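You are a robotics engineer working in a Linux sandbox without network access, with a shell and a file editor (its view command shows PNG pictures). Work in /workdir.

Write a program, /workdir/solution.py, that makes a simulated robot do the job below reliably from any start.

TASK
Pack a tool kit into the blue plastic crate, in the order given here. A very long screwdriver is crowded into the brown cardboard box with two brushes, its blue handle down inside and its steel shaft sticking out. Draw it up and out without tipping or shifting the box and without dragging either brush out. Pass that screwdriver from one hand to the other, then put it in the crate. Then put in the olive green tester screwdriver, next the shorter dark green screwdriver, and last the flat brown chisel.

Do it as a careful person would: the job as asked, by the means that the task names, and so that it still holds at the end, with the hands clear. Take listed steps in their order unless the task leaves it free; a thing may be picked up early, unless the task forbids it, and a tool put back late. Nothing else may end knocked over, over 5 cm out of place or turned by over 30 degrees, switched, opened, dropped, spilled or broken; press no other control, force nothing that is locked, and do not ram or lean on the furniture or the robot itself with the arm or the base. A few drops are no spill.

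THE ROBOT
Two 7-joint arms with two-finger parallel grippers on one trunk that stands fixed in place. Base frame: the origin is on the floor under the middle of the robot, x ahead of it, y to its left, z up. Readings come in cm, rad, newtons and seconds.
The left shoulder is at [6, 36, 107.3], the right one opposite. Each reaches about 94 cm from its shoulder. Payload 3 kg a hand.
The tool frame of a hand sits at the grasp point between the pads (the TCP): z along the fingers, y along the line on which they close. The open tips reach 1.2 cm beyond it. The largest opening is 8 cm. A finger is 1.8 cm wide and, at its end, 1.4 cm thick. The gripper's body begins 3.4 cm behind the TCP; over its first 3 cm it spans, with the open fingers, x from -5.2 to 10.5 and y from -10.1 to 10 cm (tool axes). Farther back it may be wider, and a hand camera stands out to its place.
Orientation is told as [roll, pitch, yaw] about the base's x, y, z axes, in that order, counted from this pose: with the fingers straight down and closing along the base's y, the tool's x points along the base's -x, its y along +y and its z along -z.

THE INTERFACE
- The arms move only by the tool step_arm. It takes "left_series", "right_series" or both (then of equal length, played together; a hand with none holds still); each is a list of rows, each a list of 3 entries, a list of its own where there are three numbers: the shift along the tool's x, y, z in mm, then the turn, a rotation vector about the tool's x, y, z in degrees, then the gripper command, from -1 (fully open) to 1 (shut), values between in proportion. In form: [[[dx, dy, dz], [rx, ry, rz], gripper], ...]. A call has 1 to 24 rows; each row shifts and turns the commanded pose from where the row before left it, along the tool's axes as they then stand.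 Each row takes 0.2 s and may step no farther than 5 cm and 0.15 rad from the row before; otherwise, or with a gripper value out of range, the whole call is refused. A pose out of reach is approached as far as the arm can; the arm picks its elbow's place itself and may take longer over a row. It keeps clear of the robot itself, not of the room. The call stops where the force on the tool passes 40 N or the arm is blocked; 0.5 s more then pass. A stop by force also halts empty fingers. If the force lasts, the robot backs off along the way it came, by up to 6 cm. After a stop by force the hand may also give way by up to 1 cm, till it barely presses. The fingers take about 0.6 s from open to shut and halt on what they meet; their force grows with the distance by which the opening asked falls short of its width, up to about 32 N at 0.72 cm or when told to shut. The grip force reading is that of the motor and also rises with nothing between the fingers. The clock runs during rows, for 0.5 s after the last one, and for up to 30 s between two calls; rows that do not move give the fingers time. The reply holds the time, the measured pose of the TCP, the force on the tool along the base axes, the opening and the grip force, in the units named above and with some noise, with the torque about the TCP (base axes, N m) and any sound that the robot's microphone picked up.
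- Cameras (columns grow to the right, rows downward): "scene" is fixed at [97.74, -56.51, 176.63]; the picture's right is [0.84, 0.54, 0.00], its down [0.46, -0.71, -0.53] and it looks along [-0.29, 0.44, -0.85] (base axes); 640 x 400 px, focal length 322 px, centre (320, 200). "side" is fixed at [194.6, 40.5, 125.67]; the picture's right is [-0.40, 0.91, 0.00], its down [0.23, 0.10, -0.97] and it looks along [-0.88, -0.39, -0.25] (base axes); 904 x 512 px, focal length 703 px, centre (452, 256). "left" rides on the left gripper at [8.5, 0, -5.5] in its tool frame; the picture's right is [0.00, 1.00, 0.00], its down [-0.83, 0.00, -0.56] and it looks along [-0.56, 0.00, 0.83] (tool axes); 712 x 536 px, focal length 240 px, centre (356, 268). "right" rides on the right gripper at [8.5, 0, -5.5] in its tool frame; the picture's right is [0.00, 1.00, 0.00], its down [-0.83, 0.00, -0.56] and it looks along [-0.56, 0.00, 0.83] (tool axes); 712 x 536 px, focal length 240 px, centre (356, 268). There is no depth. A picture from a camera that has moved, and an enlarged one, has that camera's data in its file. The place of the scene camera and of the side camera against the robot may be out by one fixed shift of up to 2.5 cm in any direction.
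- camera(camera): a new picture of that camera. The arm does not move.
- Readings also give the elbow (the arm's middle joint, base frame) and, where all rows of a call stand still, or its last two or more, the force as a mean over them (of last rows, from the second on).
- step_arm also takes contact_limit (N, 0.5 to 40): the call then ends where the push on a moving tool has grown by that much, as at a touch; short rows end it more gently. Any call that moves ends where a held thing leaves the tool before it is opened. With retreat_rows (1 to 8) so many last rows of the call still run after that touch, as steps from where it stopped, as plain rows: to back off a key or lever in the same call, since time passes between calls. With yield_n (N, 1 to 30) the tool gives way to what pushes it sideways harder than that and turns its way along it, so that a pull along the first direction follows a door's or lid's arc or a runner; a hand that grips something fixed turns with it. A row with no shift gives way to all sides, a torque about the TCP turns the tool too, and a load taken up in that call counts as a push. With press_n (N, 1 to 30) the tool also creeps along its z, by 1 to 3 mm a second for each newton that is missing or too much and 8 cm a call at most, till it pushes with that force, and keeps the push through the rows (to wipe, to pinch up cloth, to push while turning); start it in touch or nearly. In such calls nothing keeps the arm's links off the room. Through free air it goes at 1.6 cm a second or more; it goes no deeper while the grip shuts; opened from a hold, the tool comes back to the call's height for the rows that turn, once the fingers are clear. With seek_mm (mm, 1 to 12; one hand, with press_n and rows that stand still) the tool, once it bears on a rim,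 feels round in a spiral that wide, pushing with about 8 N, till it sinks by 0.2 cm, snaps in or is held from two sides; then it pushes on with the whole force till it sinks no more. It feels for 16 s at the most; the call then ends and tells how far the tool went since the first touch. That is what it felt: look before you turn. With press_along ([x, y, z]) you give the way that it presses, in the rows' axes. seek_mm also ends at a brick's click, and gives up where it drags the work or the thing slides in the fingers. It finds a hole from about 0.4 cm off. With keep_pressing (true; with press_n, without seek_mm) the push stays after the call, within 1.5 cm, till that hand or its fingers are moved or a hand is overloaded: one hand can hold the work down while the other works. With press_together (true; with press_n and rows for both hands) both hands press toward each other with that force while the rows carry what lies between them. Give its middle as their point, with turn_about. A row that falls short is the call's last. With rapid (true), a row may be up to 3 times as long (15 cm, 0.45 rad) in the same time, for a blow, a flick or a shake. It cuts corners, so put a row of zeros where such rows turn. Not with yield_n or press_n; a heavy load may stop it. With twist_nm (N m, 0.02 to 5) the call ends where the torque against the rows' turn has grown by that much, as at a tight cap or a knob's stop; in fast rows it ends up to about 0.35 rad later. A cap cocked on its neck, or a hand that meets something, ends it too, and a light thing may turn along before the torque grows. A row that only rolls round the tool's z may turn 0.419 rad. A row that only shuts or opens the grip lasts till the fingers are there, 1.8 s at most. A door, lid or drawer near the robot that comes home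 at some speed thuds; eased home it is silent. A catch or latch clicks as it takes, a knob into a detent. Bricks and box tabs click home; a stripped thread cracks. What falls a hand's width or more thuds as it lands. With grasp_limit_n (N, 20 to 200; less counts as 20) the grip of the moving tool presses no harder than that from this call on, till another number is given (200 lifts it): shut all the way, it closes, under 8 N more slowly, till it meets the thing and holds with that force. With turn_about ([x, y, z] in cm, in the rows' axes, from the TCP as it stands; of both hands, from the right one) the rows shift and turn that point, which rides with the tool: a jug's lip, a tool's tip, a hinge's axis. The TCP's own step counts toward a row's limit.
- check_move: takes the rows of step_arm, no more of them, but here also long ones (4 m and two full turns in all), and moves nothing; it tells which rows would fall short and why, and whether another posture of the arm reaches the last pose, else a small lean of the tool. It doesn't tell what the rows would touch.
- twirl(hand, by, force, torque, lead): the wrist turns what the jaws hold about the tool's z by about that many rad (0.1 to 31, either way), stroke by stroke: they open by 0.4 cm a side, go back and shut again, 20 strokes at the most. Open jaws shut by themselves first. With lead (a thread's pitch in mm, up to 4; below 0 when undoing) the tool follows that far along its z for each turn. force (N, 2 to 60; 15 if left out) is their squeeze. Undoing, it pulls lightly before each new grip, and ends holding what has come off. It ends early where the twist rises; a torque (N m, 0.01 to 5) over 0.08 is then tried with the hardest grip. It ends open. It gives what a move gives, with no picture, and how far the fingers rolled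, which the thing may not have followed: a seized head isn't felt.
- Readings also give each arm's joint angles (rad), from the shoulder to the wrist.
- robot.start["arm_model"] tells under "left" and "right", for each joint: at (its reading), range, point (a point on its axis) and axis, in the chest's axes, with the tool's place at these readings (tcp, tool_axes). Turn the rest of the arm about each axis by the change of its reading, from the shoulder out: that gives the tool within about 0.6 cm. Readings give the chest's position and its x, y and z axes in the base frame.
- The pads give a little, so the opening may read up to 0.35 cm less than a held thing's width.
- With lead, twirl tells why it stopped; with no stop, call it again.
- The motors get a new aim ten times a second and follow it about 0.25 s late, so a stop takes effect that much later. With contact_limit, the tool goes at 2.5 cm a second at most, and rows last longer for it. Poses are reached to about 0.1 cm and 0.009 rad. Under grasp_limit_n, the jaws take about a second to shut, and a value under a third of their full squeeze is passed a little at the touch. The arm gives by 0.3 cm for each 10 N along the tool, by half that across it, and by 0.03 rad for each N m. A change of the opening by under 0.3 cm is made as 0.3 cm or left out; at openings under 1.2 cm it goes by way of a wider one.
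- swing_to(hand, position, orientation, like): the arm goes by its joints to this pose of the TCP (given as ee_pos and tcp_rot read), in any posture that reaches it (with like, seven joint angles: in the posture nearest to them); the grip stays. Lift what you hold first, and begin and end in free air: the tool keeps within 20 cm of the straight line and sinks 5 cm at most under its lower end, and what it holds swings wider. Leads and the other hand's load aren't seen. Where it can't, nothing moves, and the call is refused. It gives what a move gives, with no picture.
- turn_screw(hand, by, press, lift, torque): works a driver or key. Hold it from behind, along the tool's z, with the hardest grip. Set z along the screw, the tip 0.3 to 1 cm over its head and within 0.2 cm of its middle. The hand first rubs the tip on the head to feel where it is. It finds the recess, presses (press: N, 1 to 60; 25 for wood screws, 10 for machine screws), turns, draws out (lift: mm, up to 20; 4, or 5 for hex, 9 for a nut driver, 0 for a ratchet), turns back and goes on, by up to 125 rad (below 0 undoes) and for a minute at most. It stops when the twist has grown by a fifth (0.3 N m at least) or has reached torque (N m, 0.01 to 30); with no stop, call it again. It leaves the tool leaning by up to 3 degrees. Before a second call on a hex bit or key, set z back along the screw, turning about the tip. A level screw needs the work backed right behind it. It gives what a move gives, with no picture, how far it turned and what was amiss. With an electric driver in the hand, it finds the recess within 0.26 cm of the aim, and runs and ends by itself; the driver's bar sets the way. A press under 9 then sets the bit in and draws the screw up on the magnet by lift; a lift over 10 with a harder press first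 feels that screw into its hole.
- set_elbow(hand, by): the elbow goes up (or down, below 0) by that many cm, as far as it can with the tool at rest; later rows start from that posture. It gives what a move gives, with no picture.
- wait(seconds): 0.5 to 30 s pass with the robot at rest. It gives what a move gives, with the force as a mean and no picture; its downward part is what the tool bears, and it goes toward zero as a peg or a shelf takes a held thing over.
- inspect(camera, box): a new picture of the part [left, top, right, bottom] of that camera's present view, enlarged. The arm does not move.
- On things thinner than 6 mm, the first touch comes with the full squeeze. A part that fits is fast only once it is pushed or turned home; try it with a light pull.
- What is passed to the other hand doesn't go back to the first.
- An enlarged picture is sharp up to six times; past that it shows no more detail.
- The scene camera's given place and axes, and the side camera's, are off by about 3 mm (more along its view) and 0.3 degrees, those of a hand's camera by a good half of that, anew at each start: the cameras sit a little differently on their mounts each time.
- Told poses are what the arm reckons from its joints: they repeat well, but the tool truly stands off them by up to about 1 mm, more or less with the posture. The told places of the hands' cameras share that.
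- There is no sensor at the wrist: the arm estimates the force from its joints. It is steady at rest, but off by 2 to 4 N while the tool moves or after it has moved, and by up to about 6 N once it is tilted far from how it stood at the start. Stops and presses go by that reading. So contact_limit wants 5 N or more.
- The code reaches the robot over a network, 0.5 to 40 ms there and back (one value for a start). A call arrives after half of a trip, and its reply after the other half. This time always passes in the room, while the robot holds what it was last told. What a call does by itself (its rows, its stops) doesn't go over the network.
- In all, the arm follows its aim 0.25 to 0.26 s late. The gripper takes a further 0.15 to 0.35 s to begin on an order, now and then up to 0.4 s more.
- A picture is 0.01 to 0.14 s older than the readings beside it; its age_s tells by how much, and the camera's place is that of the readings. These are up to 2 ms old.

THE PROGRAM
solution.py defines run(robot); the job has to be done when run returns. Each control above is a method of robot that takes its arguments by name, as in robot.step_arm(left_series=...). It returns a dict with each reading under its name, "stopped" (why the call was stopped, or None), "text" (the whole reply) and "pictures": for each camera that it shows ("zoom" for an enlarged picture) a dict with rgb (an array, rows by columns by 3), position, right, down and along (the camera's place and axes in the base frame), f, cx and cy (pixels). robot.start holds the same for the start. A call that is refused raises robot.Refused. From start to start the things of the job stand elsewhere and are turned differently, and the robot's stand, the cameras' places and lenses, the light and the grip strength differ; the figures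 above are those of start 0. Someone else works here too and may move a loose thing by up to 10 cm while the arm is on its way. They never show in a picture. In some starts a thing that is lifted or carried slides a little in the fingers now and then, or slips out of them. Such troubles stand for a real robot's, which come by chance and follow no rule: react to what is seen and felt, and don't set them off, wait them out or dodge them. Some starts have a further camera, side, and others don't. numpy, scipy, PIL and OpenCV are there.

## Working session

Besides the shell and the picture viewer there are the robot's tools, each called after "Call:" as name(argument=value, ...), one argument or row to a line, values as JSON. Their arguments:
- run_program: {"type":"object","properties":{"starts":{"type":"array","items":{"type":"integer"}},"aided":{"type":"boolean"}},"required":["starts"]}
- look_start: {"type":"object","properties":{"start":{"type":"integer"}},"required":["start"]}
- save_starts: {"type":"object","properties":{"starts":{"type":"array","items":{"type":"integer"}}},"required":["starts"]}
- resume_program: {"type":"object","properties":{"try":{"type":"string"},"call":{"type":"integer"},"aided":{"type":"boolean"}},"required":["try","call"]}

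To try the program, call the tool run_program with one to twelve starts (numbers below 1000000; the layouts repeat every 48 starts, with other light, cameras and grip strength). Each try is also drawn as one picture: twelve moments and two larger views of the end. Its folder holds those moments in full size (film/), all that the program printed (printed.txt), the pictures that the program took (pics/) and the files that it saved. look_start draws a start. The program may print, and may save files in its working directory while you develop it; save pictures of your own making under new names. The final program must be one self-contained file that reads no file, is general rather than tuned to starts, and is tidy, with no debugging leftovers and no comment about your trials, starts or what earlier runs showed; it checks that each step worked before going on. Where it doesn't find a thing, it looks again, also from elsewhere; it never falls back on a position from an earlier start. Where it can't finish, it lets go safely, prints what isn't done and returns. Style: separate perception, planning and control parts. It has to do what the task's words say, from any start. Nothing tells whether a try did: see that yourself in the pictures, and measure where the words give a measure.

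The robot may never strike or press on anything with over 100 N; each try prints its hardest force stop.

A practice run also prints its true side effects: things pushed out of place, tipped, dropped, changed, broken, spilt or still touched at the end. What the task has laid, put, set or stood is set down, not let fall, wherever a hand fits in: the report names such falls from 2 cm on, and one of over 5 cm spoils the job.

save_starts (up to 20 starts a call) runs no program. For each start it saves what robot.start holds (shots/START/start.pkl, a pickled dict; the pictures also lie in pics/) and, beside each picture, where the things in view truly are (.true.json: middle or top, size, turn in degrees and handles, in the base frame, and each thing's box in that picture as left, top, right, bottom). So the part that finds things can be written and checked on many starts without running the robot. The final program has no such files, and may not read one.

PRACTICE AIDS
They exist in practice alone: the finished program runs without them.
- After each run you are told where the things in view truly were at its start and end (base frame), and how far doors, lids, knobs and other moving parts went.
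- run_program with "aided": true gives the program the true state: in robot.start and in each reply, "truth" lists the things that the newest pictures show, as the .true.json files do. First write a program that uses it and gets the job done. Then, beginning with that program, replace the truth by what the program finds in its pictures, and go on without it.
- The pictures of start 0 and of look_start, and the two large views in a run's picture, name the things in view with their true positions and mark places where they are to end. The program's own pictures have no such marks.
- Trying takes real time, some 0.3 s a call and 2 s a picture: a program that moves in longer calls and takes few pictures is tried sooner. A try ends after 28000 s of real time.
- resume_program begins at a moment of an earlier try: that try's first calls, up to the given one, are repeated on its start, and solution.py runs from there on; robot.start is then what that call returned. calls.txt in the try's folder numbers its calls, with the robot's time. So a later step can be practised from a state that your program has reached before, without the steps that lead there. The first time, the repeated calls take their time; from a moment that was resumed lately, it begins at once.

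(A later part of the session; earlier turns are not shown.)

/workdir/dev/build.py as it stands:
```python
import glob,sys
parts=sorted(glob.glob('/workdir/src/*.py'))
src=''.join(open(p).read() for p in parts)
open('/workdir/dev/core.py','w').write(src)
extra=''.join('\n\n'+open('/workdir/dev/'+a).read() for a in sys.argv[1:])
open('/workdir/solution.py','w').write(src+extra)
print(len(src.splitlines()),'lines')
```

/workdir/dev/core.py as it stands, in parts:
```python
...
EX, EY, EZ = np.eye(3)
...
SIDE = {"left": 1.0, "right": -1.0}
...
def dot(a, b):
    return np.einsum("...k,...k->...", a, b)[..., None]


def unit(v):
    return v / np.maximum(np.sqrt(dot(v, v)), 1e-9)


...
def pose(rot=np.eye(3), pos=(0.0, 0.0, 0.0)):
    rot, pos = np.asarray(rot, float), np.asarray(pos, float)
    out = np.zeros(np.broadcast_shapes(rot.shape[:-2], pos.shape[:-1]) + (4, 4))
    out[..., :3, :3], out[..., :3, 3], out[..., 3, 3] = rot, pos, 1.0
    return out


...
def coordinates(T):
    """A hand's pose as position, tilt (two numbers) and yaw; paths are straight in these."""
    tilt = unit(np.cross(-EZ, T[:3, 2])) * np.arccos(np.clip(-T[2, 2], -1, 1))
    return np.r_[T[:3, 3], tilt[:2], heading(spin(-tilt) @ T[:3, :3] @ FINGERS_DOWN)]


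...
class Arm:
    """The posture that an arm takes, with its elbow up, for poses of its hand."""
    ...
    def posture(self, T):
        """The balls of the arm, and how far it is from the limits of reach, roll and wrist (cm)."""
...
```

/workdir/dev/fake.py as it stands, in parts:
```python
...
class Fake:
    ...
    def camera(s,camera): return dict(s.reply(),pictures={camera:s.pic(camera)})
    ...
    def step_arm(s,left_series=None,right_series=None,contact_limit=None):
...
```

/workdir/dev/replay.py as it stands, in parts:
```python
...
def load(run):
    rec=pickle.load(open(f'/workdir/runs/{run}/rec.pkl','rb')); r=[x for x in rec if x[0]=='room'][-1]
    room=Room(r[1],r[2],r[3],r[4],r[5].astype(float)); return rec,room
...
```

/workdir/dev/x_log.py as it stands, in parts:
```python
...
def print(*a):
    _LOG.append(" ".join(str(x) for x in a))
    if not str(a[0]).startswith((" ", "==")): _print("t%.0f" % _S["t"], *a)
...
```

```bash
cd /workdir; awk '/== fetch tester/{c++} c>=1' runs/017_start54/log.txt | cut -c1-200 | head -34; echo ------; awk '/== fetch tester/{c++} c>=1' runs/017_start84/log.txt | cut -c1-250 | head -36
```

```text
== fetch tester screwdriver
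  plan take the tester screwdriver [ 1.62  0.74 -0.5  -0.29 -1.25  3.54  0.75  0.18  0.13 -0.03] cost 3.2 0.6s
  route right 1 0.0s
    #69 t174 r 22r [49.98, -52.02, 120.98] [ 0.  -0.2  0.5] w 4.14 F [-1.6, 0.1, 0.0]  
  route left 2 0.2s
    #70 t176 l 8r [59.42, 8.5, 98.31] [ 0.01  0.31 -2.08] w 4.51 F [-0.4, 1.2, 1.5]  
    #71 t178 l 6r [54.11, 6.1, 86.34] [ 0.    0.5  -2.11] w 4.51 F [0.1, -0.4, -0.3]  
    #72 camera {'camera': 'left'}
  again tester screwdriver [57.61 14.8  75.78] 76 s0.57 v1.00 expected [57.82 14.79 75.78] true ([57.7, 14.9, 75.7], 76.0, 0) 0.0s
    #73 t179 l 2r [54.32, 7.0, 84.51] [ 0.    0.5  -2.11] w 4.51 F [0.2, -0.4, -0.4]  
    #74 t183 l 17r c [56.48, 10.55, 77.47] [ 0.    0.5  -2.11] w 4.51 F [-2.5, -1.4, 1.1]  
    #75 t185 l 20r c [56.49, 10.57, 76.52] [-0.01  0.5  -2.11] w 4.51 F [-0.6, 0.7, 2.2] stopped in row 10 (left hand): the force on the tool changed by as much as was asked; the commanded pose now l 
    #76 t186 l 2r [56.5, 10.58, 76.65] [-0.01  0.5  -2.11] w 4.51 F [-0.3, 0.5, 0.9]  
    #77 t188 l 1r [56.49, 10.58, 76.65] [-0.01  0.5  -2.11] w 0.31 F [-0.2, 0.6, 0.9]  
    #78 t189 l 1r [56.49, 10.58, 76.65] [-0.01  0.5  -2.11] w 4.58 F [-0.3, 0.6, 0.9]  ['heard: thud, thud']
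Setback: the fingers closed to 0.3 cm, not on the tester screwdriver.
== recover
    #79 t190 l 1r [56.49, 10.58, 76.65] [-0.01  0.5  -2.11] w 4.58 F [-0.3, 0.7, 0.9]  
    #80 t194 l 16r c [54.55, 7.35, 83.68] [-0.01  0.5  -2.11] w 4.58 F [-1.8, -0.5, -2.5]  
== fetch tester screwdriver
  plan take the tester screwdriver [ 2.12  0.55 -0.61 -0.29  4.79  3.21  0.76 -0.03  0.13 -3.6 ] cost 3.3 0.6s
  route left 1 0.0s
    #81 t196 l 3r [53.45, 5.78, 85.69] [ 0.01  0.6  -2.1 ] w 4.58 F [-0.5, -0.5, -0.5]  
    #82 camera {'camera': 'left'}
  sight tester screwdriver  true ([59.8, -34.1, 0.7], 160.0, 113) 0.0s
  again tester screwdriver [59.16 14.64 75.78] 63 s0.00 v1.00 expected [57.61 14.8  75.78] true ([59.8, -34.1, 0.7], 160.0, 113) 0.1s
Setback: the tester screwdriver is not where it was seen.
== recover
== fetch tester screwdriver
  plan look [ 55.42  10.42 103.59  -2.07   0.6 ] cost 0.8 0.1s
  plan look [ 60.73   6.55 122.27  -0.96   0.6 ] cost 2.9 0.1s
  route left 1 0.1s
    #83 t198 l 8r [55.53, 10.35, 103.6] [-0.01  0.6  -2.08] w 4.58 F [-1.9, -0.6, -2.2]  
    #84 t199 l 1r [55.53, 10.35, 103.6] [-0.01  0.6  -2.08] w 7.98 F [-1.9, -0.5, -2.2]  
------
== fetch tester screwdriver
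  plan take the tester screwdriver [ 2.21  0.24 -0.43  0.01  4.05  2.97  0.78 -0.03  0.17 -3.38] cost 1.3 0.6s
  route right 1 0.1s
    #62 t159 r 21r [50.07, -52.03, 120.98] [-0.  -0.2  0.5] w 4.12 F [1.8, 0.3, 0.2]  
  route left 3 1.1s
    #63 t165 l 20r [62.32, 12.7, 97.75] [ 0.21  0.01 -2.11] w 4.0 F [0.8, -0.5, 0.8]  
    #64 t169 l 20r [46.14, -3.78, 95.62] [0.   0.43 2.6 ] w 4.0 F [0.7, -0.1, -0.7]  
    #65 t171 l 7r [51.6, 10.05, 86.53] [0.   0.43 2.6 ] w 4.0 F [-0.7, -0.1, 1.5]  
    #66 set_elbow {'hand': 'left', 'by': 30} None
    #67 camera {'camera': 'left'}
  again tester screwdriver [58.5   5.97 75.74] -31 s0.72 v1.00 expected [58.71  5.73 75.74] true ([58.4, 6.0, 75.7], -31.0, 0) 0.0s
    #68 t174 l 2r [52.07, 9.8, 84.8] [0.   0.44 2.61] w 4.0 F [-0.1, -0.4, -0.3]  
    #69 t178 l 17r c [55.36, 7.8, 77.35] [0.   0.43 2.61] w 4.0 F [-0.3, 1.2, 0.3]  
    #70 t180 l 20r c [55.41, 7.81, 76.53] [0.   0.43 2.61] w 4.0 F [-1.0, -0.8, -0.1] stopped in row 9 (left hand): the force on the tool changed by as much as was asked; the commanded pose now li 
    #71 t181 l 2r [55.41, 7.82, 76.64] [0.   0.43 2.61] w 4.0 F [-0.7, -1.2, -0.9]  
    #72 t182 l 1r [55.41, 7.82, 76.63] [0.   0.43 2.61] w 1.29 F [-0.7, -1.2, -1.0]  
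    #73 t184 l 7r c [55.38, 7.8, 80.12] [0.   0.43 2.61] w 1.29 F [-0.3, 0.0, -3.5]  
== stow
    #74 camera {'camera': 'scene'}
  crate moved False 0.0s match 0.78 [('box', [84.0, -9.0, 82.5]), ('plastic crate', [81.5, 28.0, 83.5])]
  plan lay the tester screwdriver in the crate [-6.84 -2.12 -2.13 -0.05  0.06 -3.67] cost 1.1 0.3s
  route left 4 2.0s
    #75 t191 l 11r [49.81, 22.78, 83.16] [-0.03  0.29  2.07] w 1.29 F [0.7, -2.2, -0.5]  
    #76 set_elbow {'hand': 'left', 'by': 30} None
    #77 t195 l 16r [47.91, 19.81, 92.42] [0.04 0.28 1.49] w 1.29 F [-0.1, 1.3, -1.0]  ['left hand out of reach, approached as far as the arm can: row 12 (row 12: joint 2, 7 at its end (1 is at the shoulder); short by 0.9 cm and 0.07 rad)']
Setback: the left hand fell short.
== recover
== stow
    #78 camera {'camera': 'scene'}
  crate moved False 0.0s match 0.78 [('box', [84.0, -9.0, 82.5]), ('plastic crate', [81.5, 28.0, 83.5])]
  plan lay the tester screwdriver in the crate [-7.23 -2.25 -2.17 -0.05  0.09 -2.27] cost 0.8 0.3s
  route left 2 0.1s
    #79 t197 l 10r [48.09, 19.77, 92.64] [0.05 0.28 1.5 ] w 1.29 F [-0.7, 0.0, -1.6]  ['left hand out of reach, approached as far as the arm can: row 2 (row 2: joint 2, 7 at its end (1 is at the shoulder); short by 1.1 cm and 0.052 rad)']
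Setback: the left hand fell short.
== recover
== stow
```

```bash
cd /workdir && grep -n "fell short" runs/017_start51/log.txt | head -2; awk '/== hand_over/{c++} c>=1' runs/017_start51/log.txt | cut -c1-220 | head -60
```

```text
106:Setback: the left hand fell short.
133:Setback: the left hand fell short.
== hand_over
  plan pass the long screwdriver [ 63.87 -22.    16.81   1.13   0.61  -0.48   0.41] cost 6.9 0.9s
  route right 4 2.2s
    #41 t94 r 10r [71.93, -24.26, 100.95] [ 0.    0.18 -1.44] w 2.89 F [0.2, -0.2, -0.9]  
    #42 t99 r 23r [67.11, -25.0, 103.95] [ 0.11  0.33 -0.12] w 2.89 F [0.8, 0.1, -3.5]  
    #43 t104 r 23r [62.14, -25.62, 106.86] [0.62 0.12 1.22] w 2.89 F [2.1, 0.5, -1.0]  
    #44 t106 r 8r [62.12, -25.61, 91.93] [0.62 0.12 1.21] w 2.89 F [1.0, -1.1, 0.4]  
  route left 1 0.1s
    #45 t112 l 22r [67.45, -2.51, 101.41] [-0.49  0.17  1.04] w 4.21 F [-0.1, -0.7, -1.1]  
    #46 inspect {'camera': 'left', 'box': [17, 13, 694, 522]}
  held long screwdriver expected [ 67.01 -15.32  91.94] seen [ 69.26 -11.8   92.68] 65 s0.47 v0.25 turn 0.0 true ([68.0, -15.7, 91.1], 59.0, 58) 2.9s
== hand_over
  plan pass the long screwdriver [ 65.67 -22.    24.22   1.1    0.6   -0.59   0.44] cost 6.1 0.9s
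  route left 1 0.1s
    #47 t120 l 22r [49.98, 51.97, 120.96] [-0.  -0.2 -0.5] w 4.21 F [0.2, -0.6, 1.1]  
  route right 1 0.1s
    #48 t122 r 5r [61.59, -29.06, 98.53] [0.61 0.12 1.19] w 2.89 F [0.0, 1.3, -2.6]  
  route left 1 0.1s
    #49 t127 l 22r [68.79, -2.34, 108.35] [-0.6   0.15  0.99] w 4.21 F [-1.4, -0.3, 0.4]  
    #50 inspect {'camera': 'left', 'box': [17, 13, 694, 522]}
  held long screwdriver expected [ 68.97 -15.32  99.2 ] seen [ 63.54 -11.45  89.72] 88 s0.29 v0.22 turn 38.9 true ([67.6, -19.2, 97.7], 58.0, 57) 3.4s
  plan look [ 57.38   2.09 115.99  -0.95  -0.43] cost 0.9 0.2s
  route left 1 0.0s
    #51 t136 l 24r [57.4, 2.1, 115.93] [-0.   -0.44 -0.94] w 4.21 F [0.0, -1.2, 0.1]  
    #52 inspect {'camera': 'left', 'box': [169, 0, 680, 384]}
  held long screwdriver expected [ 68.97 -15.32  99.2 ] seen [ 66.65 -18.59  98.33] 63 s0.61 v0.82 turn 0.1 true ([67.6, -19.2, 97.7], 58.0, 57) 0.2s
== hand_over
  plan pass the long screwdriver [ 63.82 -22.     9.9    1.31   0.62  -0.66   0.57] cost 5.7 0.8s
  route right 1 0.1s
    #53 t139 r 7r [62.96, -26.08, 85.14] [0.62 0.12 1.39] w 2.89 F [1.5, -1.1, -0.5]  
  route left 2 0.9s
    #54 t143 l 14r [59.11, 3.24, 106.21] [-0.43 -0.34  0.22] w 4.21 F [-1.1, -1.5, 0.5]  
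    #55 t147 l 15r [60.93, 4.4, 96.48] [-0.67  0.15  1.19] w 4.21 F [0.1, -1.4, -0.3]  
    #56 t148 l 4r [62.29, -1.87, 93.49] [-0.67  0.15  1.2 ] w 4.21 F [0.1, -0.5, -0.3]  
    #57 inspect {'camera': 'left', 'box': [17, 13, 694, 522]}
  held long screwdriver expected [ 65.85 -14.95  84.93] seen [ 66.07 -14.98  85.25] 74 s0.55 v0.17 turn 1.1 true ([66.9, -15.3, 84.3], 70.0, 57) 3.1s
  plan look [ 49.64   4.52 116.5   -0.87  -0.17] cost 1.2 0.2s
  route left 3 1.1s
    #58 t156 l 15r [54.05, -3.87, 98.9] [-0.16  0.53  2.24] w 4.21 F [-0.6, -1.3, 1.5]  ['left hand out of reach, approached as far as the arm can: row 13 (row 13: joint 7 at its end (1 is at the shoulder); short by 0.4 
    #59 set_elbow {'hand': 'left', 'by': 30} None
    #60 t158 l 16r [53.68, -4.11, 99.24] [-0.13  0.56  2.26] w 4.21 F [0.1, -1.4, -0.1]  ['left hand out of reach, approached as far as the arm can: row 3 (row 3: joint 7 at its end (1 is at the shoulder); short by 0.6 c
Setback: the left hand fell short.
== recover
== hand_over
  plan pass the long screwdriver [ 66.04 -22.    10.82   1.34   0.43  -0.69   0.58] cost 5.7 1.0s
  route right 1 0.0s
    #61 t161 r 4r [65.14, -26.01, 86.08] [0.44 0.14 1.4 ] w 2.89 F [1.6, -1.6, -2.2]  
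  route left 1 0.0s
    #62 t165 l 14r [63.69, -1.9, 94.22] [-0.7   0.15  1.22] w 4.21 F [-0.3, -1.5, 0.8]  
    #63 set_elbow {'hand': 'left', 'by': 30} None
    #64 inspect {'camera': 'left', 'box': [17, 13, 694, 522]}
  held long screwdriver expected [ 67.75 -14.74  85.89] seen [ 68.52 -12.54  86.4 ] 75 s0.51 v0.28 turn 2.5 true ([68.8, -15.1, 85.4], 71.0, 47) 0.2s
  route left 1 0.0s
    #65 t168 l 2r [65.84, -0.44, 93.67] [-0.7   0.11  1.2 ] w 4.21 F [-0.2, -1.5, 0.2]  
    #66 set_elbow {'hand': 'left', 'by': 30} None
    #67 t174 l 19r c [70.95, -3.32, 86.7] [-0.7   0.1   1.19] w 4.21 F [-0.4, -1.8, -0.5]  
    #68 t176 l 1r [71.03, -3.34, 86.68] [-0.7   0.1   1.19] w 0.0 F [0.0, -1.9, -0.5]  
    #69 t177 l 1r [71.03, -3.34, 86.68] [-0.7   0.1   1.19] w 4.17 F [-0.1, -1.9, -0.5]  
    #70 t182 l 23r c [64.79, 0.08, 95.19] [-0.7   0.11  1.2 ] w 4.17 F [-0.5, -0.7, 0.4]  
Setback: the left hand did not get hold of the long screwdriver.
```

```bash
cd /workdir && cat > /tmp/a.py <<'E'
from replay import *
for run,lo,hi in (('017_start84',0,99),('017_start51',0,99)):
    rec,room=load(run); s=pickle.load(open('/workdir/shots/%d/start.pkl'%(int(run.split('start')[1])%48),'rb'))
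    chest=pose(np.array(s['chest axes']).T,s['chest position']); arms={h:Arm(h,s['arm_model'][h],chest) for h in SIDE}
    print(run,s['arm_model']['left']['range'])
    P=[r for r in rec if r[0]=='posture' and r[1]=='left']
    for r in P[5:19]:
        b,l=arms['left'].posture(r[2]); print(coordinates(r[2]),'q',np.array(r[3]),'stray %.1f'%np.linalg.norm(b[-4,:3]-r[4]),'span %.0f'%np.linalg.norm(b[3,:3]-arms['left'].shoulder),'roll left %.2f'%((l[1]+1.5)/10),'wr %.1f'%l[2])
E
dev/py /tmp/a.py; sed -n 70,80p runs/017_start54/calls.txt | cut -c1-150
```

```text
017_start84 [[-2.86234, 2.86234], [-1.72788, 1.72788], [-2.86234, 2.86234], [0.10472, 3.03687], [-2.86234, 2.86234], [-0.57596, 3.12414], [-3.64774, 2.07694]]
[ 50.58  35.84 114.94  -0.01  -0.3   -1.52] q [ 0.12 -0.53 -0.11  2.48 -0.07  0.89 -1.47] stray 2.0 span 39 roll left 2.12 wr 7.7
[ 51.07  19.58 108.87   0.07  -0.43  -2.54] q [ 0.34 -0.38  0.05  2.54 -0.36  0.63 -1.9 ] stray 0.7 span 37 roll left 1.74 wr 5.5
[ 51.54   3.36 102.65   0.17  -0.55   2.72] q [ 0.45 -0.01  0.25  2.29 -0.81  0.68 -2.27] stray 0.0 span 44 roll left 1.33 wr 4.3
[ 52.1  -12.82  96.67   0.25  -0.69   1.7 ] q [ 0.64  0.46  0.36  1.82 -1.1   1.01 -2.95] stray 3.7 span 56 roll left 0.59 wr 4.5
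[ 51.56   3.43 102.75   0.17  -0.56   2.72] q [ 0.43 -0.01  0.27  2.3  -0.81  0.68 -2.26] stray 0.0 span 44 roll left 1.34 wr 4.3
[ 51.08  19.59 108.77   0.08  -0.44  -2.54] q [ 0.33 -0.38  0.06  2.55 -0.36  0.62 -1.9 ] stray 0.8 span 37 roll left 1.75 wr 5.4
[ 50.48  35.82 114.87  -0.01  -0.3   -1.52] q [ 0.13 -0.53 -0.12  2.48 -0.07  0.88 -1.46] stray 2.1 span 39 roll left 2.12 wr 7.7
[ 50.08  51.96 120.99  -0.1   -0.17  -0.5 ] q [-0.12 -0.38 -0.24  2.14  0.07  1.24 -0.87] stray 3.1 span 49 roll left 2.71 wr 9.4
[ 51.66  14.24 107.68  -0.06  -0.42  -1.04] q [ 0.11 -0.31  0.35  2.51 -0.06  0.52 -0.53] stray 3.5 span 38 roll left 2.47 wr 4.9
[ 53.18 -23.42  94.52  -0.01  -0.67  -1.58] q [ 0.54  0.74  0.58  1.54 -1.27  0.93  0.15] stray 7.2 span 61 roll left 2.09 wr 4.0
[ 68.66   4.04 103.69  -0.01  -0.42  -1.17] q [ 0.39  0.34  0.12  1.81 -0.38  0.65 -0.41] stray 1.1 span 56 roll left 2.55 wr 5.6
[78.63 29.25 99.85  0.02  0.   -0.53] q [ 0.09  0.64  0.02  1.32 -0.04  1.19 -0.42] stray 0.2 span 66 roll left 2.50 wr 9.3
[62.32 12.7  97.75 -0.1  -0.18 -2.11] q [ 0.01  0.22  0.38  2.12 -0.1   0.61 -1.66] stray 2.4 span 49 roll left 1.90 wr 5.7
[46.14 -3.78 95.62 -0.23 -0.37  2.6 ] q [ 0.17  0.13  0.57  2.4  -0.61  0.25 -2.4 ] stray 2.5 span 41 roll left 1.05 wr 1.9
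017_start51 [[-2.86234, 2.86234], [-1.72788, 1.72788], [-2.86234, 2.86234], [0.10472, 3.03687], [-2.86234, 2.86234], [-0.57596, 3.12414], [-3.64774, 2.07694]]
[ 67.45  -2.51 101.41  -0.38  -0.34   1.08] q [0.35 0.41 0.22 1.85 0.15 0.41 1.49] stray 2.2 span 56 roll left 0.67 wr 3.9
[ 49.98  51.97 120.96  -0.1   -0.17  -0.5 ] q [-0.09 -0.39 -0.27  2.14  0.05  1.25 -0.85] stray 3.5 span 49 roll left 2.71 wr 9.4
[ 68.79  -2.34 108.35  -0.45  -0.43   1.03] q [0.31 0.34 0.26 1.82 0.2  0.41 1.4 ] stray 2.1 span 56 roll left 0.75 wr 3.8
[ 57.4    2.1  115.93  -0.35  -0.25  -0.94] q [ 0.11 -0.05  0.43  2.02  0.27  0.77 -0.55] stray 0.6 span 51 roll left 2.59 wr 6.8
[ 59.11   3.24 106.21  -0.36  -0.41   0.15] q [0.12 0.06 0.43 2.23 0.19 0.33 0.53] stray 0.7 span 46 roll left 1.56 wr 3.1
[60.93  4.4  96.48 -0.37 -0.57  1.24] q [ 0.39  0.28  0.17  2.31  0.26 -0.13  1.51] stray 4.8 span 56 roll left 2.69 wr 2.4
[62.29 -1.87 93.49 -0.36 -0.58  1.25] q [ 0.68  0.44 -0.04  2.14  0.31 -0.13  1.58] stray 5.7 span 61 roll left 1.87 wr 3.0
[54.05 -3.87 98.9  -0.31 -0.46  2.28] q [ 2.08  1.05 -1.5   2.15  1.57  0.81  2.07] stray 29.8 span 45 roll left 0.57 wr 1.3
[53.68 -4.11 99.24 -0.34 -0.46  2.3 ] q [ 2.09  1.06 -1.52  2.17  1.61  0.82  2.06] stray 29.9 span 44 roll left 0.57 wr 0.9
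[63.69 -1.9  94.22 -0.36 -0.62  1.27] q [ 1.8   1.25 -1.38  1.97  1.94  0.76  0.83] stray 31.1 span 61 roll left 1.72 wr 2.7
[60.64 -3.96 99.56 -0.36 -0.57  2.41] q [ 1.84  0.89 -1.31  2.    1.57  0.57  2.07] stray 25.1 span 50 roll left 1.08 wr 0.6
[60.6  -3.86 99.63 -0.36 -0.57  2.41] q [ 1.84  0.86 -1.29  2.01  1.56  0.54  2.07] stray 24.2 span 50 roll left 1.12 wr 0.6
[60.48 -3.81 99.84 -0.36 -0.57  2.41] q [ 1.85  0.87 -1.31  2.01  1.57  0.55  2.08] stray 24.7 span 50 roll left 1.09 wr 0.6
[60.4  -3.54 99.91 -0.37 -0.58  2.43] q [ 1.85  0.86 -1.31  2.02  1.58  0.55  2.07] stray 24.7 span 50 roll left 1.22 wr 0.6
70 176.0 s step_arm
71 177.8 s step_arm
72 177.8 s camera
73 178.7 s step_arm
74 182.7 s step_arm
75 185.1 s step_arm
76 186.0 s step_arm
77 187.5 s step_arm
78 189.3 s step_arm
79 190.0 s step_arm
80 193.8 s step_arm
```

```bash
cd /workdir && sed -i "s/(('017_start84',0,99),('017_start51',0,99))/(('017_start84',0,99),)/; s/P\[5:19\]/P[18:24]/" /tmp/a.py && dev/py /tmp/a.py; grep -c set_elbow runs/017*/log.txt; cat > /tmp/b.py <<'E'
from replay import *
import glob
rows=[]
for f in sorted(glob.glob('/workdir/runs/01[1-9]*/rec.pkl')):
    run=f.split('/')[-2]; rec=pickle.load(open(f,'rb')); s=pickle.load(open('/workdir/shots/%d/start.pkl'%(int(run.split('start')[1])%48),'rb'))
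    chest=pose(np.array(s['chest axes']).T,s['chest position']); arms={h:Arm(h,s['arm_model'][h],chest) for h in SIDE}
    for r in rec:
        if r[0]=='posture':
            b,l=arms[r[1]].posture(r[2]); rows.append((run,r[1],r[2],np.array(r[3]),np.array(r[4])))
pickle.dump(rows,open('/workdir/dev/postures.pkl','wb')); print(len(rows))
print(s['arm_model']['left']); print(s['arm_model']['right'])
E
dev/py /tmp/b.py
```

```text
017_start84 [[-2.86234, 2.86234], [-1.72788, 1.72788], [-2.86234, 2.86234], [0.10472, 3.03687], [-2.86234, 2.86234], [-0.57596, 3.12414], [-3.64774, 2.07694]]
[46.14 -3.78 95.62 -0.23 -0.37  2.6 ] q [ 0.17  0.13  0.57  2.4  -0.61  0.25 -2.4 ] stray 2.5 span 41 roll left 1.05 wr 1.9
[51.6  10.05 86.53 -0.23 -0.37  2.6 ] q [ 0.17  0.3   0.17  2.45 -1.08 -0.05 -2.27] stray 7.5 span 51 roll left 1.50 wr 2.4
[49.81 22.78 83.16 -0.24 -0.17  2.07] q [-0.82  0.43  0.87  2.61 -0.77  0.11 -3.47] stray 14.6 span 36 roll left 0.57 wr 0.9
[47.91 19.81 92.42 -0.28  0.06  1.49] q [-1.3   1.72  1.68  2.45 -1.42  1.52 -3.64] stray 47.8 span 36 roll left 0.62 wr 5.4
[48.09 19.77 92.64 -0.27  0.07  1.49] q [-1.29  1.71  1.68  2.44 -1.4   1.53 -3.64] stray 47.5 span 37 roll left 0.61 wr 5.6
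[49.21 19.85 93.6  -0.27  0.06  1.5 ] q [-1.26  1.72  1.71  2.4  -1.4   1.56 -3.64] stray 47.3 span 38 roll left 0.58 wr 5.8
runs/017_start48/log.txt:0
runs/017_start50/log.txt:6
runs/017_start51/log.txt:4
runs/017_start53/log.txt:1
runs/017_start54/log.txt:1
runs/017_start66/log.txt:5
runs/017_start68/log.txt:0
runs/017_start70/log.txt:1
runs/017_start75/log.txt:5
runs/017_start79/log.txt:3
runs/017_start84/log.txt:3
runs/017_start85/log.txt:2
1176
{'at': [0.13317, -0.04206, 0.12531, 1.85197, 0.00541, 1.33151, 0.25674], 'range': [[-2.86234, 2.86234], [-1.72788, 1.72788], [-2.86234, 2.86234], [0.10472, 3.03687], [-2.86234, 2.86234], [-0.57596, 3.12414], [-3.64774, 2.07694]], 'point': [[6.0, 36.0, 0.0], [6.0, 36.0, 0.0], [4.68, 36.18, 31.57], [12.65, 34.07, 31.92], [50.61, 24.04, 30.82], [50.61, 24.04, 30.82], [59.12, 21.8, 20.12]], 'axis': [[0.0, 0.0, -1.0], [0.1328, 0.9911, 0.0], [0.0416, -0.0056, -0.9991], [0.2555, 0.9668, 0.0053], [-0.9395, 0.247, 0.2372], [0.2543, 0.9671, 0.0], [0.0002, -0.0001, 1.0]], 'slides': [False, False, False, False, False, False, False], 'tcp': [59.12, 21.8, 10.12], 'tool_axes': [[-1.0, 0.0005, 0.0002], [0.0005, 1.0, 0.0001], [-0.0002, 0.0001, -1.0]]}
{'at': [0.15132, -0.33528, 0.1604, 2.13192, 0.05376, 1.34181, 0.29095], 'range': [[-2.86234, 2.86234], [-1.72788, 1.72788], [-2.86234, 2.86234], [0.10472, 3.03687], [-2.86234, 2.86234], [-0.57596, 3.12414], [-3.64774, 2.07694]], 'point': [[6.0, -36.0, 0.0], [6.0, -36.0, 0.0], [-4.28, -37.57, 29.84], [3.12, -35.11, 32.52], [40.61, -23.42, 31.81], [40.61, -23.42, 31.81], [49.04, -20.9, 21.1]], 'axis': [[0.0, 0.0, 1.0], [-0.1508, 0.9886, 0.0], [-0.3253, -0.0496, 0.9443], [-0.298, 0.9531, -0.0526], [0.9329, 0.2791, -0.2275], [-0.2867, 0.958, -0.0002], [-0.0004, -0.0003, -1.0]], 'slides': [False, False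, False, False, False, False, False], 'tcp': [49.04, -20.91, 11.1], 'tool_axes': [[-1.0, 0.0002, 0.0004], [0.0002, 1.0, -0.0003], [-0.0004, -0.0003, -1.0]]}
```

```bash
cd /workdir && cat > /tmp/b.py <<'E'
from replay import *
rows=pickle.load(open('/workdir/dev/postures.pkl','rb'))
s=pickle.load(open('/workdir/shots/0/start.pkl','rb')); chest=pose(np.array(s['chest axes']).T,s['chest position']); arms={h:Arm(h,s['arm_model'][h],chest) for h in SIDE}
def near(self,T):
    z = T[:3, 2]; neck = T[:3, 3] - z * self.back; line = unit(neck - self.shoulder)
    offset = unit(z * dot(line, z) - line); wrist = neck + offset * self.aside
    span = np.linalg.norm(wrist - self.shoulder); line = (wrist - self.shoulder) / span; up = unit(EZ - line * line[2])
    bend = np.arccos(np.clip((self.fore ** 2 + span ** 2 - self.upper ** 2) / (2 * self.fore * span), -1, 1))
    forearm = line * np.cos(bend + self.crank) - up * np.sin(bend + self.crank)
    return 10*np.cross(z, forearm)@np.cross(line, up)
D=[]; prev={}
for run,h,T,q,el in rows:
    b,l=arms[h].posture(T); st=np.linalg.norm(b[-4,:3]-el); span=np.linalg.norm(b[3,:3]-arms[h].shoulder)
    D.append((near(arms[h],T),l[2],q[5],q[4],st,span,prev.get((run,h),0))); prev[run,h]=st
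D=np.array(D); ok=D[:,6]<6
for lo,hi in ((-9,0),(0,1),(1,2),(2,3),(3,4),(4,5),(5,7),(7,11)):
    m=ok&(np.minimum(D[:,0],D[:,1])>=lo)&(np.minimum(D[:,0],D[:,1])<hi)
    if m.any(): print('wr',lo,hi,m.sum(),'q6 pct',np.percentile(D[m,2],[0,10,50]),'stray pct',np.percentile(D[m,4],[50,90,100]),'|q5|',np.percentile(abs(D[m,3]),[50,100]))
for lo,hi in ((0,33),(33,36),(36,39),(39,42),(42,46),(46,60),(60,80)):
    m=ok&(D[:,5]>=lo)&(D[:,5]<hi)&(np.minimum(D[:,0],D[:,1])>2.5)
    if m.any(): print('span',lo,hi,m.sum(),'stray pct',np.percentile(D[m,4],[50,90,100]))
print(D[ok&(D[:,4]>7)])
E
dev/py /tmp/b.py
```

```text
wr -9 0 4 q6 pct [-0.13 -0.13 -0.13] stray pct [6.15 7.27 7.55] |q5| [0.39 1.08]
wr 0 1 4 q6 pct [0.1  0.13 0.28] stray pct [2.88 6.23 6.92] |q5| [0.93 1.29]
wr 1 2 3 q6 pct [0.25 0.25 0.27] stray pct [ 4.91 24.82 29.8 ] |q5| [0.61 1.57]
wr 2 3 10 q6 pct [0.26 0.28 0.55] stray pct [2.26 2.74 4.37] |q5| [1.05 1.28]
wr 3 4 41 q6 pct [0.33 0.41 0.57] stray pct [ 1.91  7.22 31.7 ] |q5| [0.86 1.54]
wr 4 5 37 q6 pct [0.42 0.49 0.59] stray pct [ 3.01  7.14 27.03] |q5| [0.59 1.31]
wr 5 7 116 q6 pct [0.53 0.58 0.76] stray pct [ 2.3   5.53 12.83] |q5| [0.35 1.03]
wr 7 11 752 q6 pct [0.78 0.92 1.27] stray pct [ 1.2   4.02 12.28] |q5| [0.08 0.75]
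span 0 33 2 stray pct [13.92 24.41 27.03]
span 33 36 2 stray pct [10.15 13.57 14.42]
span 36 39 14 stray pct [ 2.04  9.5  31.7 ]
span 39 42 52 stray pct [ 2.71  8.34 10.88]
span 42 46 27 stray pct [ 0.63  3.91 12.83]
span 46 60 228 stray pct [ 2.07  4.35 12.28]
span 60 80 626 stray pct [ 1.14  4.09 10.24]
[[ 8.22  8.19  1.15  0.28  8.82 39.47  1.01]
 [ 8.25  8.23  1.16  0.29  8.35 39.53  0.14]
 [ 8.26  8.24  1.16  0.29  8.31 39.42  1.39]
 [ 8.26  8.24  1.16  0.26  9.38 39.5   0.25]
 [ 8.25  8.23  1.16  0.29  8.15 39.45  1.57]
 [ 8.28  8.26  1.14  0.21 10.88 39.48  0.37]
 [ 8.23  8.21  1.16  0.3   8.18 39.42  1.21]
 [ 4.33  4.54  0.87  1.04  9.69 36.45  0.46]
 [ 8.24  8.22  1.14  0.22 10.64 39.39  0.7 ]
 [ 4.33  4.54  0.99 -1.31 10.24 61.33  5.88]
 [ 3.18  3.45  0.71  1.09 31.7  38.9   1.19]
 [ 8.18  8.22  1.13 -0.33  8.51 68.7   3.67]
 [ 6.51  6.51  0.84  0.63 12.83 45.52  1.63]
 [ 8.29  8.27  1.15  0.23 10.09 39.59  0.64]
 [ 3.95  4.    0.43  0.23  9.04 36.05  4.53]
 [ 8.1   8.1   1.08  0.63 12.28 55.68  4.26]
 [ 3.81  3.81  0.59  0.86 14.42 34.68  3.11]
 [ 4.46  4.54  0.79  0.98 27.03 32.01  3.3 ]
 [ 3.15  3.43  1.26 -1.54  7.73 63.49  3.93]
 [ 9.38  9.39  1.25 -0.14  9.21 48.52  0.65]
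 [ 5.66  5.73  0.9  -0.94  7.89 58.93  5.3 ]
 [ 6.17  6.11  1.13  0.57  7.   59.8   5.23]
 [ 8.74  8.75  1.1  -0.32  7.05 61.97  2.95]
 [ 1.21  1.27  0.81  1.57 29.8  44.61  5.69]
 [ 8.7   8.7   1.14 -0.55  9.   63.86  4.43]
 [ 8.99  8.99  1.19 -0.53  7.14 66.94  5.5 ]
 [ 6.67  6.34  1.57  0.6   7.08 61.82  5.14]
 [ 7.05  7.05  0.84 -0.43  7.33 56.35  2.31]
 [ 6.36  6.37  0.76 -0.53  7.89 65.42  5.57]
 [ 4.85  5.07  0.72  0.28  8.04 64.32  4.52]
 [ 3.73  4.02  0.93 -1.27  7.22 61.1   3.46]
 [-1.22  2.45 -0.05 -1.08  7.55 50.61  2.47]]
```

```bash
cd /workdir && cat > solution.py <<'E'
def run(robot):
    def tr(r): print(r["t"], r.get("left_gripper_width"), [(t["name"], t.get("centre"), t.get("yaw"), t.get("tilt")) for t in r.get("truth") or [] if "tester" in t["name"]])
    tr(robot.camera(camera="left"))
    for g in (0.2, 0.4, 0.5, 0.6, 0.7, 1.0):
        r = robot.step_arm(left_series=[[[0,0,0],[0,0,0],g]]); print(g, r["left_gripper_width"], r["left_finger_force"], r["left_ft_force"])
        tr(robot.camera(camera="left"))
E
```

```text
(no output)
```

Call:
resume_program(
  try="017_start54",
  call=76,
  aided=true,
)

```text
start 54: the program crashed; ended at 186 s after 1 calls; force stops 0; side effects: none; picture: runs/018_start54/film.png
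truly, at the start (base frame, cm): screwdriver middle [81.7, -25.6, 76.1], turned -90.0 degrees; resale crate top [78.7, 27.4, 76.2], turned 88.0 degrees; tester screwdriver middle [57.7, 14.9, 75.7], turned 76.0 degrees; screwdriver middle [63.2, -9.3, 75.8], turned -39.0 degrees; cold chisel middle [62.6, -23.3, 75.5], turned -18.0 degrees; box middle [99.5, -9.1, 82.5], turned 135.0 degrees
truly, at the end (base frame, cm): screwdriver middle [81.7, 27.9, 77.2], turned 63.0 degrees; resale crate top [78.7, 27.4, 76.2], turned 88.0 degrees; tester screwdriver middle [57.3, 5.7, 75.7], turned 79.0 degrees; screwdriver middle [63.2, -9.3, 75.8], turned -39.0 degrees; cold chisel middle [62.6, -23.3, 75.5], turned -18.0 degrees; box middle [99.5, -9.1, 82.5], turned 135.0 degrees; plastic crate middle [78.7, 27.4, 83.5], turned 88.0 degrees
Traceback (most recent call last):
  File "solution.py", line 3, in run
    tr(robot.camera(camera="left"))
    ~~^^^^^^^^^^^^^^^^^^^^^^^^^^^^^
  File "solution.py", line 2, in tr
    def tr(r): print(r["t"], r.get("left_gripper_width"), [(t["name"], t.get("centre"), t.get("yaw"), t.get("tilt")) for t in r.get("truth") or [] if "tester" in t["name"]])
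                     ~^^^^^
KeyError: 't'
```

```bash
cd /workdir && python3 dev/build.py x_log.py; grep -n "40 N\|passed\|blocked" runs/017_start70/log.txt | cut -c1-200; grep -n "heard" runs/017_start{70,85,66,68,48,50,53,79,75}/log.txt | cut -c1-230; awk '{ if (match($0,/F \[[^]]*\]/)) { s=substr($0,RSTART+3,RLENGTH-4); split(s,a,", "); if (sqrt(a[1]^2+a[2]^2+a[3]^2)>7) print FILENAME, substr($0,1,170) } }' runs/017*/log.txt; grep "crate moved" runs/017_start85/log.txt | cut -c1-120
```

```text
1930 lines
199:    #108 t242 l 19r c [54.47, -8.98, 76.29] [-0.   -0.04 -0.99] w 4.0 F [-0.7, 0.9, 1.7] stopped in row 8 (left hand): the force on the tool passed its limit at 40 N (the readings are from after t
runs/017_start85/log.txt:119:    #66 t149 l 14r [64.96, -8.56, 89.25] [-0.    0.05 -1.49] w 0.0 F [0.7, 2.6, 1.6] stopped in row 8 (left hand): the held thing left the tool; the commanded pose is now the measured one ['heard: thud
runs/017_start84/log.txt     #126 t236 l 6r c [57.88, 3.6, 76.77] [0.04 0.31 1.48] w 1.29 F [-1.4, 1.0, 8.5]  ['left hand out of reach, approached as far as the arm can: row 3 (row 3: joint 2, 7 
  crate moved False 0.0s match 0.79 [('box', [70.3, -31.2, 82.5]), ('plastic crate', [71.5, 27.1, 83.5])]
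  crate moved False 0.0s match 0.74 [('box', [70.3, -31.2, 82.5]), ('plastic crate', [71.5, 27.1, 83.5])]
  crate moved False 0.0s match 0.74 [('box', [70.3, -31.2, 82.5]), ('plastic crate', [71.5, 27.1, 83.5])]
  crate moved False 0.0s match 0.74 [('box', [70.3, -31.2, 82.5]), ('plastic crate', [71.5, 27.1, 83.5])]
  crate moved False 0.0s match 0.79 [('box', [70.3, -31.2, 82.5])]
  crate moved False 0.0s match 0.79 [('box', [70.3, -31.2, 82.5]), ('plastic crate', [71.5, 27.1, 83.5])]
  crate moved False 0.0s match 0.75 [('box', [70.3, -31.2, 82.5]), ('plastic crate', [71.5, 27.1, 83.5])]
  crate moved False 0.0s match 0.79 [('box', [70.3, -31.2, 82.5]), ('plastic crate', [71.5, 27.1, 83.5])]
  crate moved False 0.0s match 0.77 [('box', [70.3, -31.2, 82.5]), ('plastic crate', [71.5, 27.1, 83.5])]
  crate moved False 0.0s match 0.79 [('box', [70.1, -31.7, 82.5])]
  crate moved False 0.0s match 0.70 [('box', [70.1, -31.7, 82.5]), ('plastic crate', [71.5, 27.1, 83.5])]
```

View /workdir/runs/017_start85/film.png

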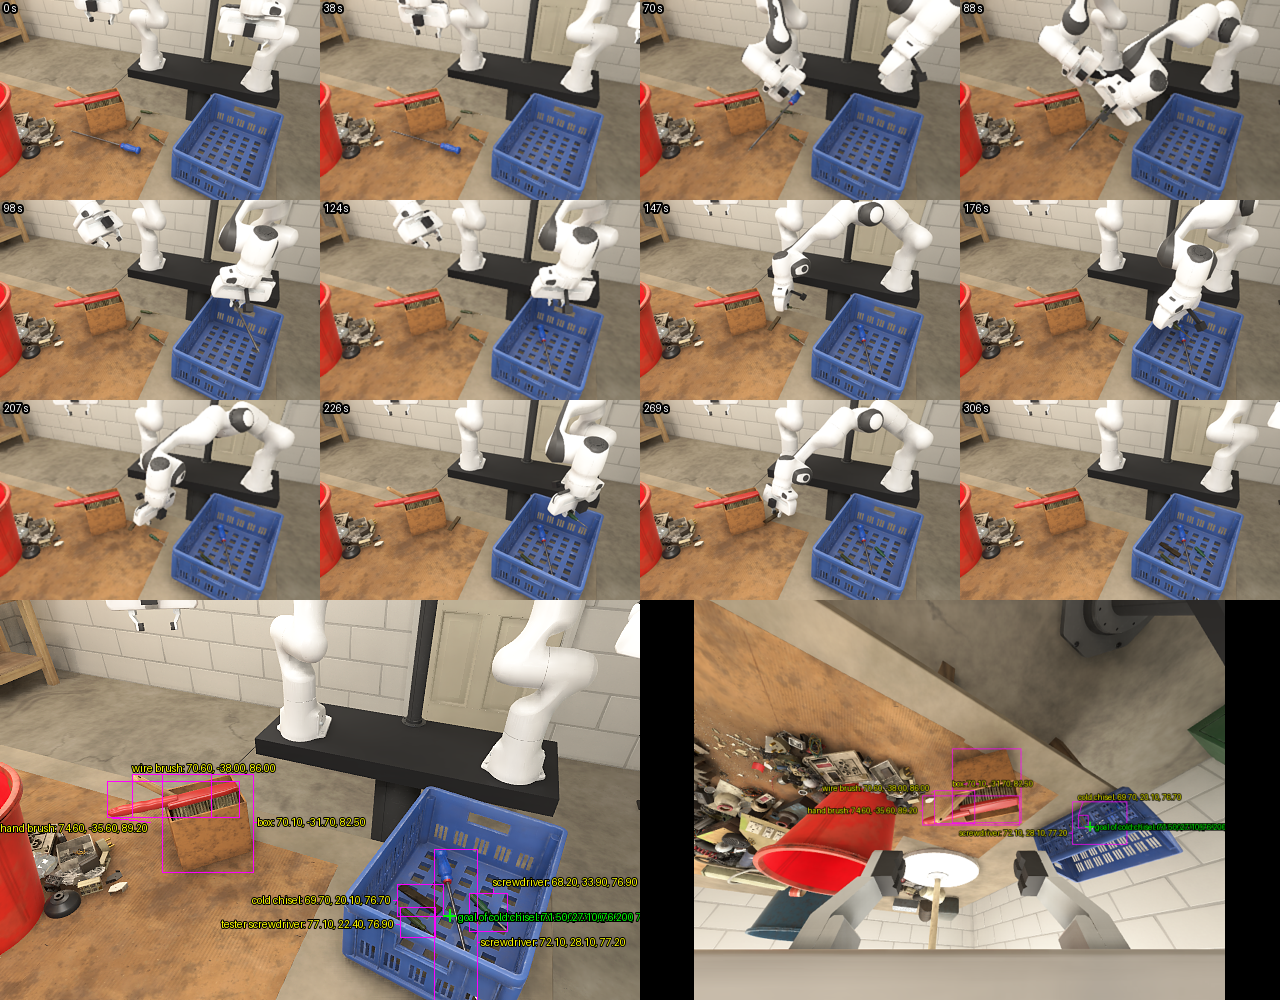

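```bash
cd /workdir && grep "room level" runs/017*/log.txt | cut -c9-140; grep -h "box middle" /dev/null; awk '/== fetch chisel/{c++} c>=1' runs/017_start85/log.txt | cut -c1-170 | head -20; sed -n 194,204p runs/017_start70/log.txt | cut -c1-330
```

```text
_start48/log.txt:  room level 74.93 crate [90.32 24.95] 14.3 box (array([103.  , -27.25]), 36) 13226 7s
_start50/log.txt:  room level 75.18 crate [90.46 32.56] 72.7 box (array([108., -12.]), 110) 20030 8s
_start51/log.txt:  room level 74.72 crate [96.86 28.17] 6.0 box (array([89.5, -8.5]), 57) 16789 7s
_start53/log.txt:  room level 74.95 crate [95.52 29.75] 4.4 box (array([102.5, -12. ]), 45) 20024 7s
_start54/log.txt:  room level 74.98 crate [78.59 27.39] 88.7 box (array([99.  , -9.25]), 134) 18107 7s
_start66/log.txt:  room level 75.15 crate [85.9  23.76] 161.9 box (array([ 92.25, -16.25]), 50) 19909 7s
_start68/log.txt:  room level 74.97 crate [69.93 30.32] 1.8 box (array([ 83.25, -26.25]), 101) 21528 7s
_start70/log.txt:  room level 74.47 crate [78.46 30.14] 104.2 box (array([ 84.75, -22.5 ]), 46) 12078 8s
_start75/log.txt:  room level 74.68 crate [98.37 26.4 ] 3.6 box (array([102.75,  -8.25]), 102) 16431 7s
_start79/log.txt:  room level 75.30 crate [92.48 24.05] 71.5 box (array([104.  , -11.75]), 69) 22384 7s
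_start84/log.txt:  room level 74.51 crate [81.78 27.91] 2.6 box (array([84.5, -9. ]), 76) 17713 8s
_start85/log.txt:  room level 75.15 crate [71.7  26.77] 170.2 box (array([ 70.  , -31.25]), 135) 19497 8s
== fetch chisel
  plan take the chisel [ 3.   -0.52 -0.31 -0.4  -6.52 -2.11  0.73 -0.06  0.27 -0.01] cost 5.3 0.6s
  plan take the chisel [ 3.   -0.16 -0.32 -0.39 67.35 -4.14 -0.42 -0.02  0.05  0.  ] cost 3.8 0.8s
  plan take the chisel [ 3.   -0.07 -0.27 -0.42 67.69 -5.39 -0.7  -0.05  0.04  0.  ] cost 3.9 0.8s
  route left 2 0.1s
    #109 t255 l 19r [62.66, 2.34, 96.07] [ 0.   -0.31 -0.4 ] w 5.73 F [-0.1, 0.6, -0.3]  
    #110 t257 l 9r [60.59, -17.08, 87.1] [ 0.   -0.31 -0.41] w 5.73 F [0.1, 0.8, -0.3]  
    #111 camera {'camera': 'left'}
  again chisel [ 65.33 -17.93  75.63] 1 s0.59 v1.00 expected [ 65.86 -18.45  75.63] true ([66.0, -18.0, 75.5], 0.0, 1) 0.0s
    #112 t258 l 2r [60.72, -16.88, 85.25] [-0.   -0.31 -0.4 ] w 5.73 F [-0.5, 1.5, -0.1]  
    #113 t262 l 17r c [63.21, -17.89, 77.26] [ 0.   -0.31 -0.39] w 5.73 F [-0.6, 0.9, 0.2]  
    #114 t265 l 19r c [63.23, -18.0, 76.48] [ 0.   -0.31 -0.39] w 5.73 F [0.3, 0.4, -0.8] stopped in row 11 (left hand): the force on the tool changed by as much as was a
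    #115 t266 l 2r [63.2, -17.95, 76.58] [ 0.   -0.31 -0.39] w 5.73 F [0.9, 0.7, -0.6]  
    #116 t267 l 1r [63.25, -17.89, 76.62] [ 0.   -0.31 -0.38] w 2.09 F [1.2, 3.3, -0.1]  
    #117 t269 l 7r c [63.2, -17.94, 80.12] [ 0.   -0.31 -0.39] w 2.09 F [0.6, 1.9, -1.4]  
== stow
    #118 camera {'camera': 'scene'}
  crate moved False 0.0s match 0.79 [('box', [70.1, -31.7, 82.5])]
  plan lay the chisel in the crate [ 0.17  4.19  1.33  0.01  0.08 -0.14] cost 1.7 0.5s
  route left 2 0.2s
    #104 t235 l 5r [54.07, -8.45, 87.33] [ 0.   -0.04 -0.98] w 4.0 F [0.2, 2.7, 0.5]  
    #105 camera {'camera': 'left'}
  again tester screwdriver [ 55.86 -11.14  75.74] -57 s0.52 v1.00 expected [ 55.82 -11.01  75.74] true ([55.8, -11.2, 75.7], -57.0, 23) 0.0s
    #106 t236 l 2r [54.26, -8.69, 85.43] [-0.01 -0.04 -0.99] w 4.0 F [-1.4, 1.3, 0.2]  
    #107 t240 l 17r c [54.44, -8.98, 77.0] [-0.   -0.04 -0.99] w 4.0 F [-1.4, 1.1, 0.5]  
    #108 t242 l 19r c [54.47, -8.98, 76.29] [-0.   -0.04 -0.99] w 4.0 F [-0.7, 0.9, 1.7] stopped in row 8 (left hand): the force on the tool passed its limit at 40 N (the readings are from after the  
    #109 t243 l 2r [54.47, -8.96, 76.41] [-0.   -0.04 -0.99] w 4.0 F [-0.8, 2.1, -0.2]  
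    #110 t244 l 1r [54.47, -8.96, 76.41] [-0.   -0.04 -0.99] w 1.24 F [-0.8, 2.2, -0.2]  
    #111 t246 l 7r c [54.48, -8.94, 79.84] [-0.   -0.04 -0.99] w 1.24 F [-0.6, 1.1, 1.8]  
== stow
    #112 camera {'camera': 'scene'}
```

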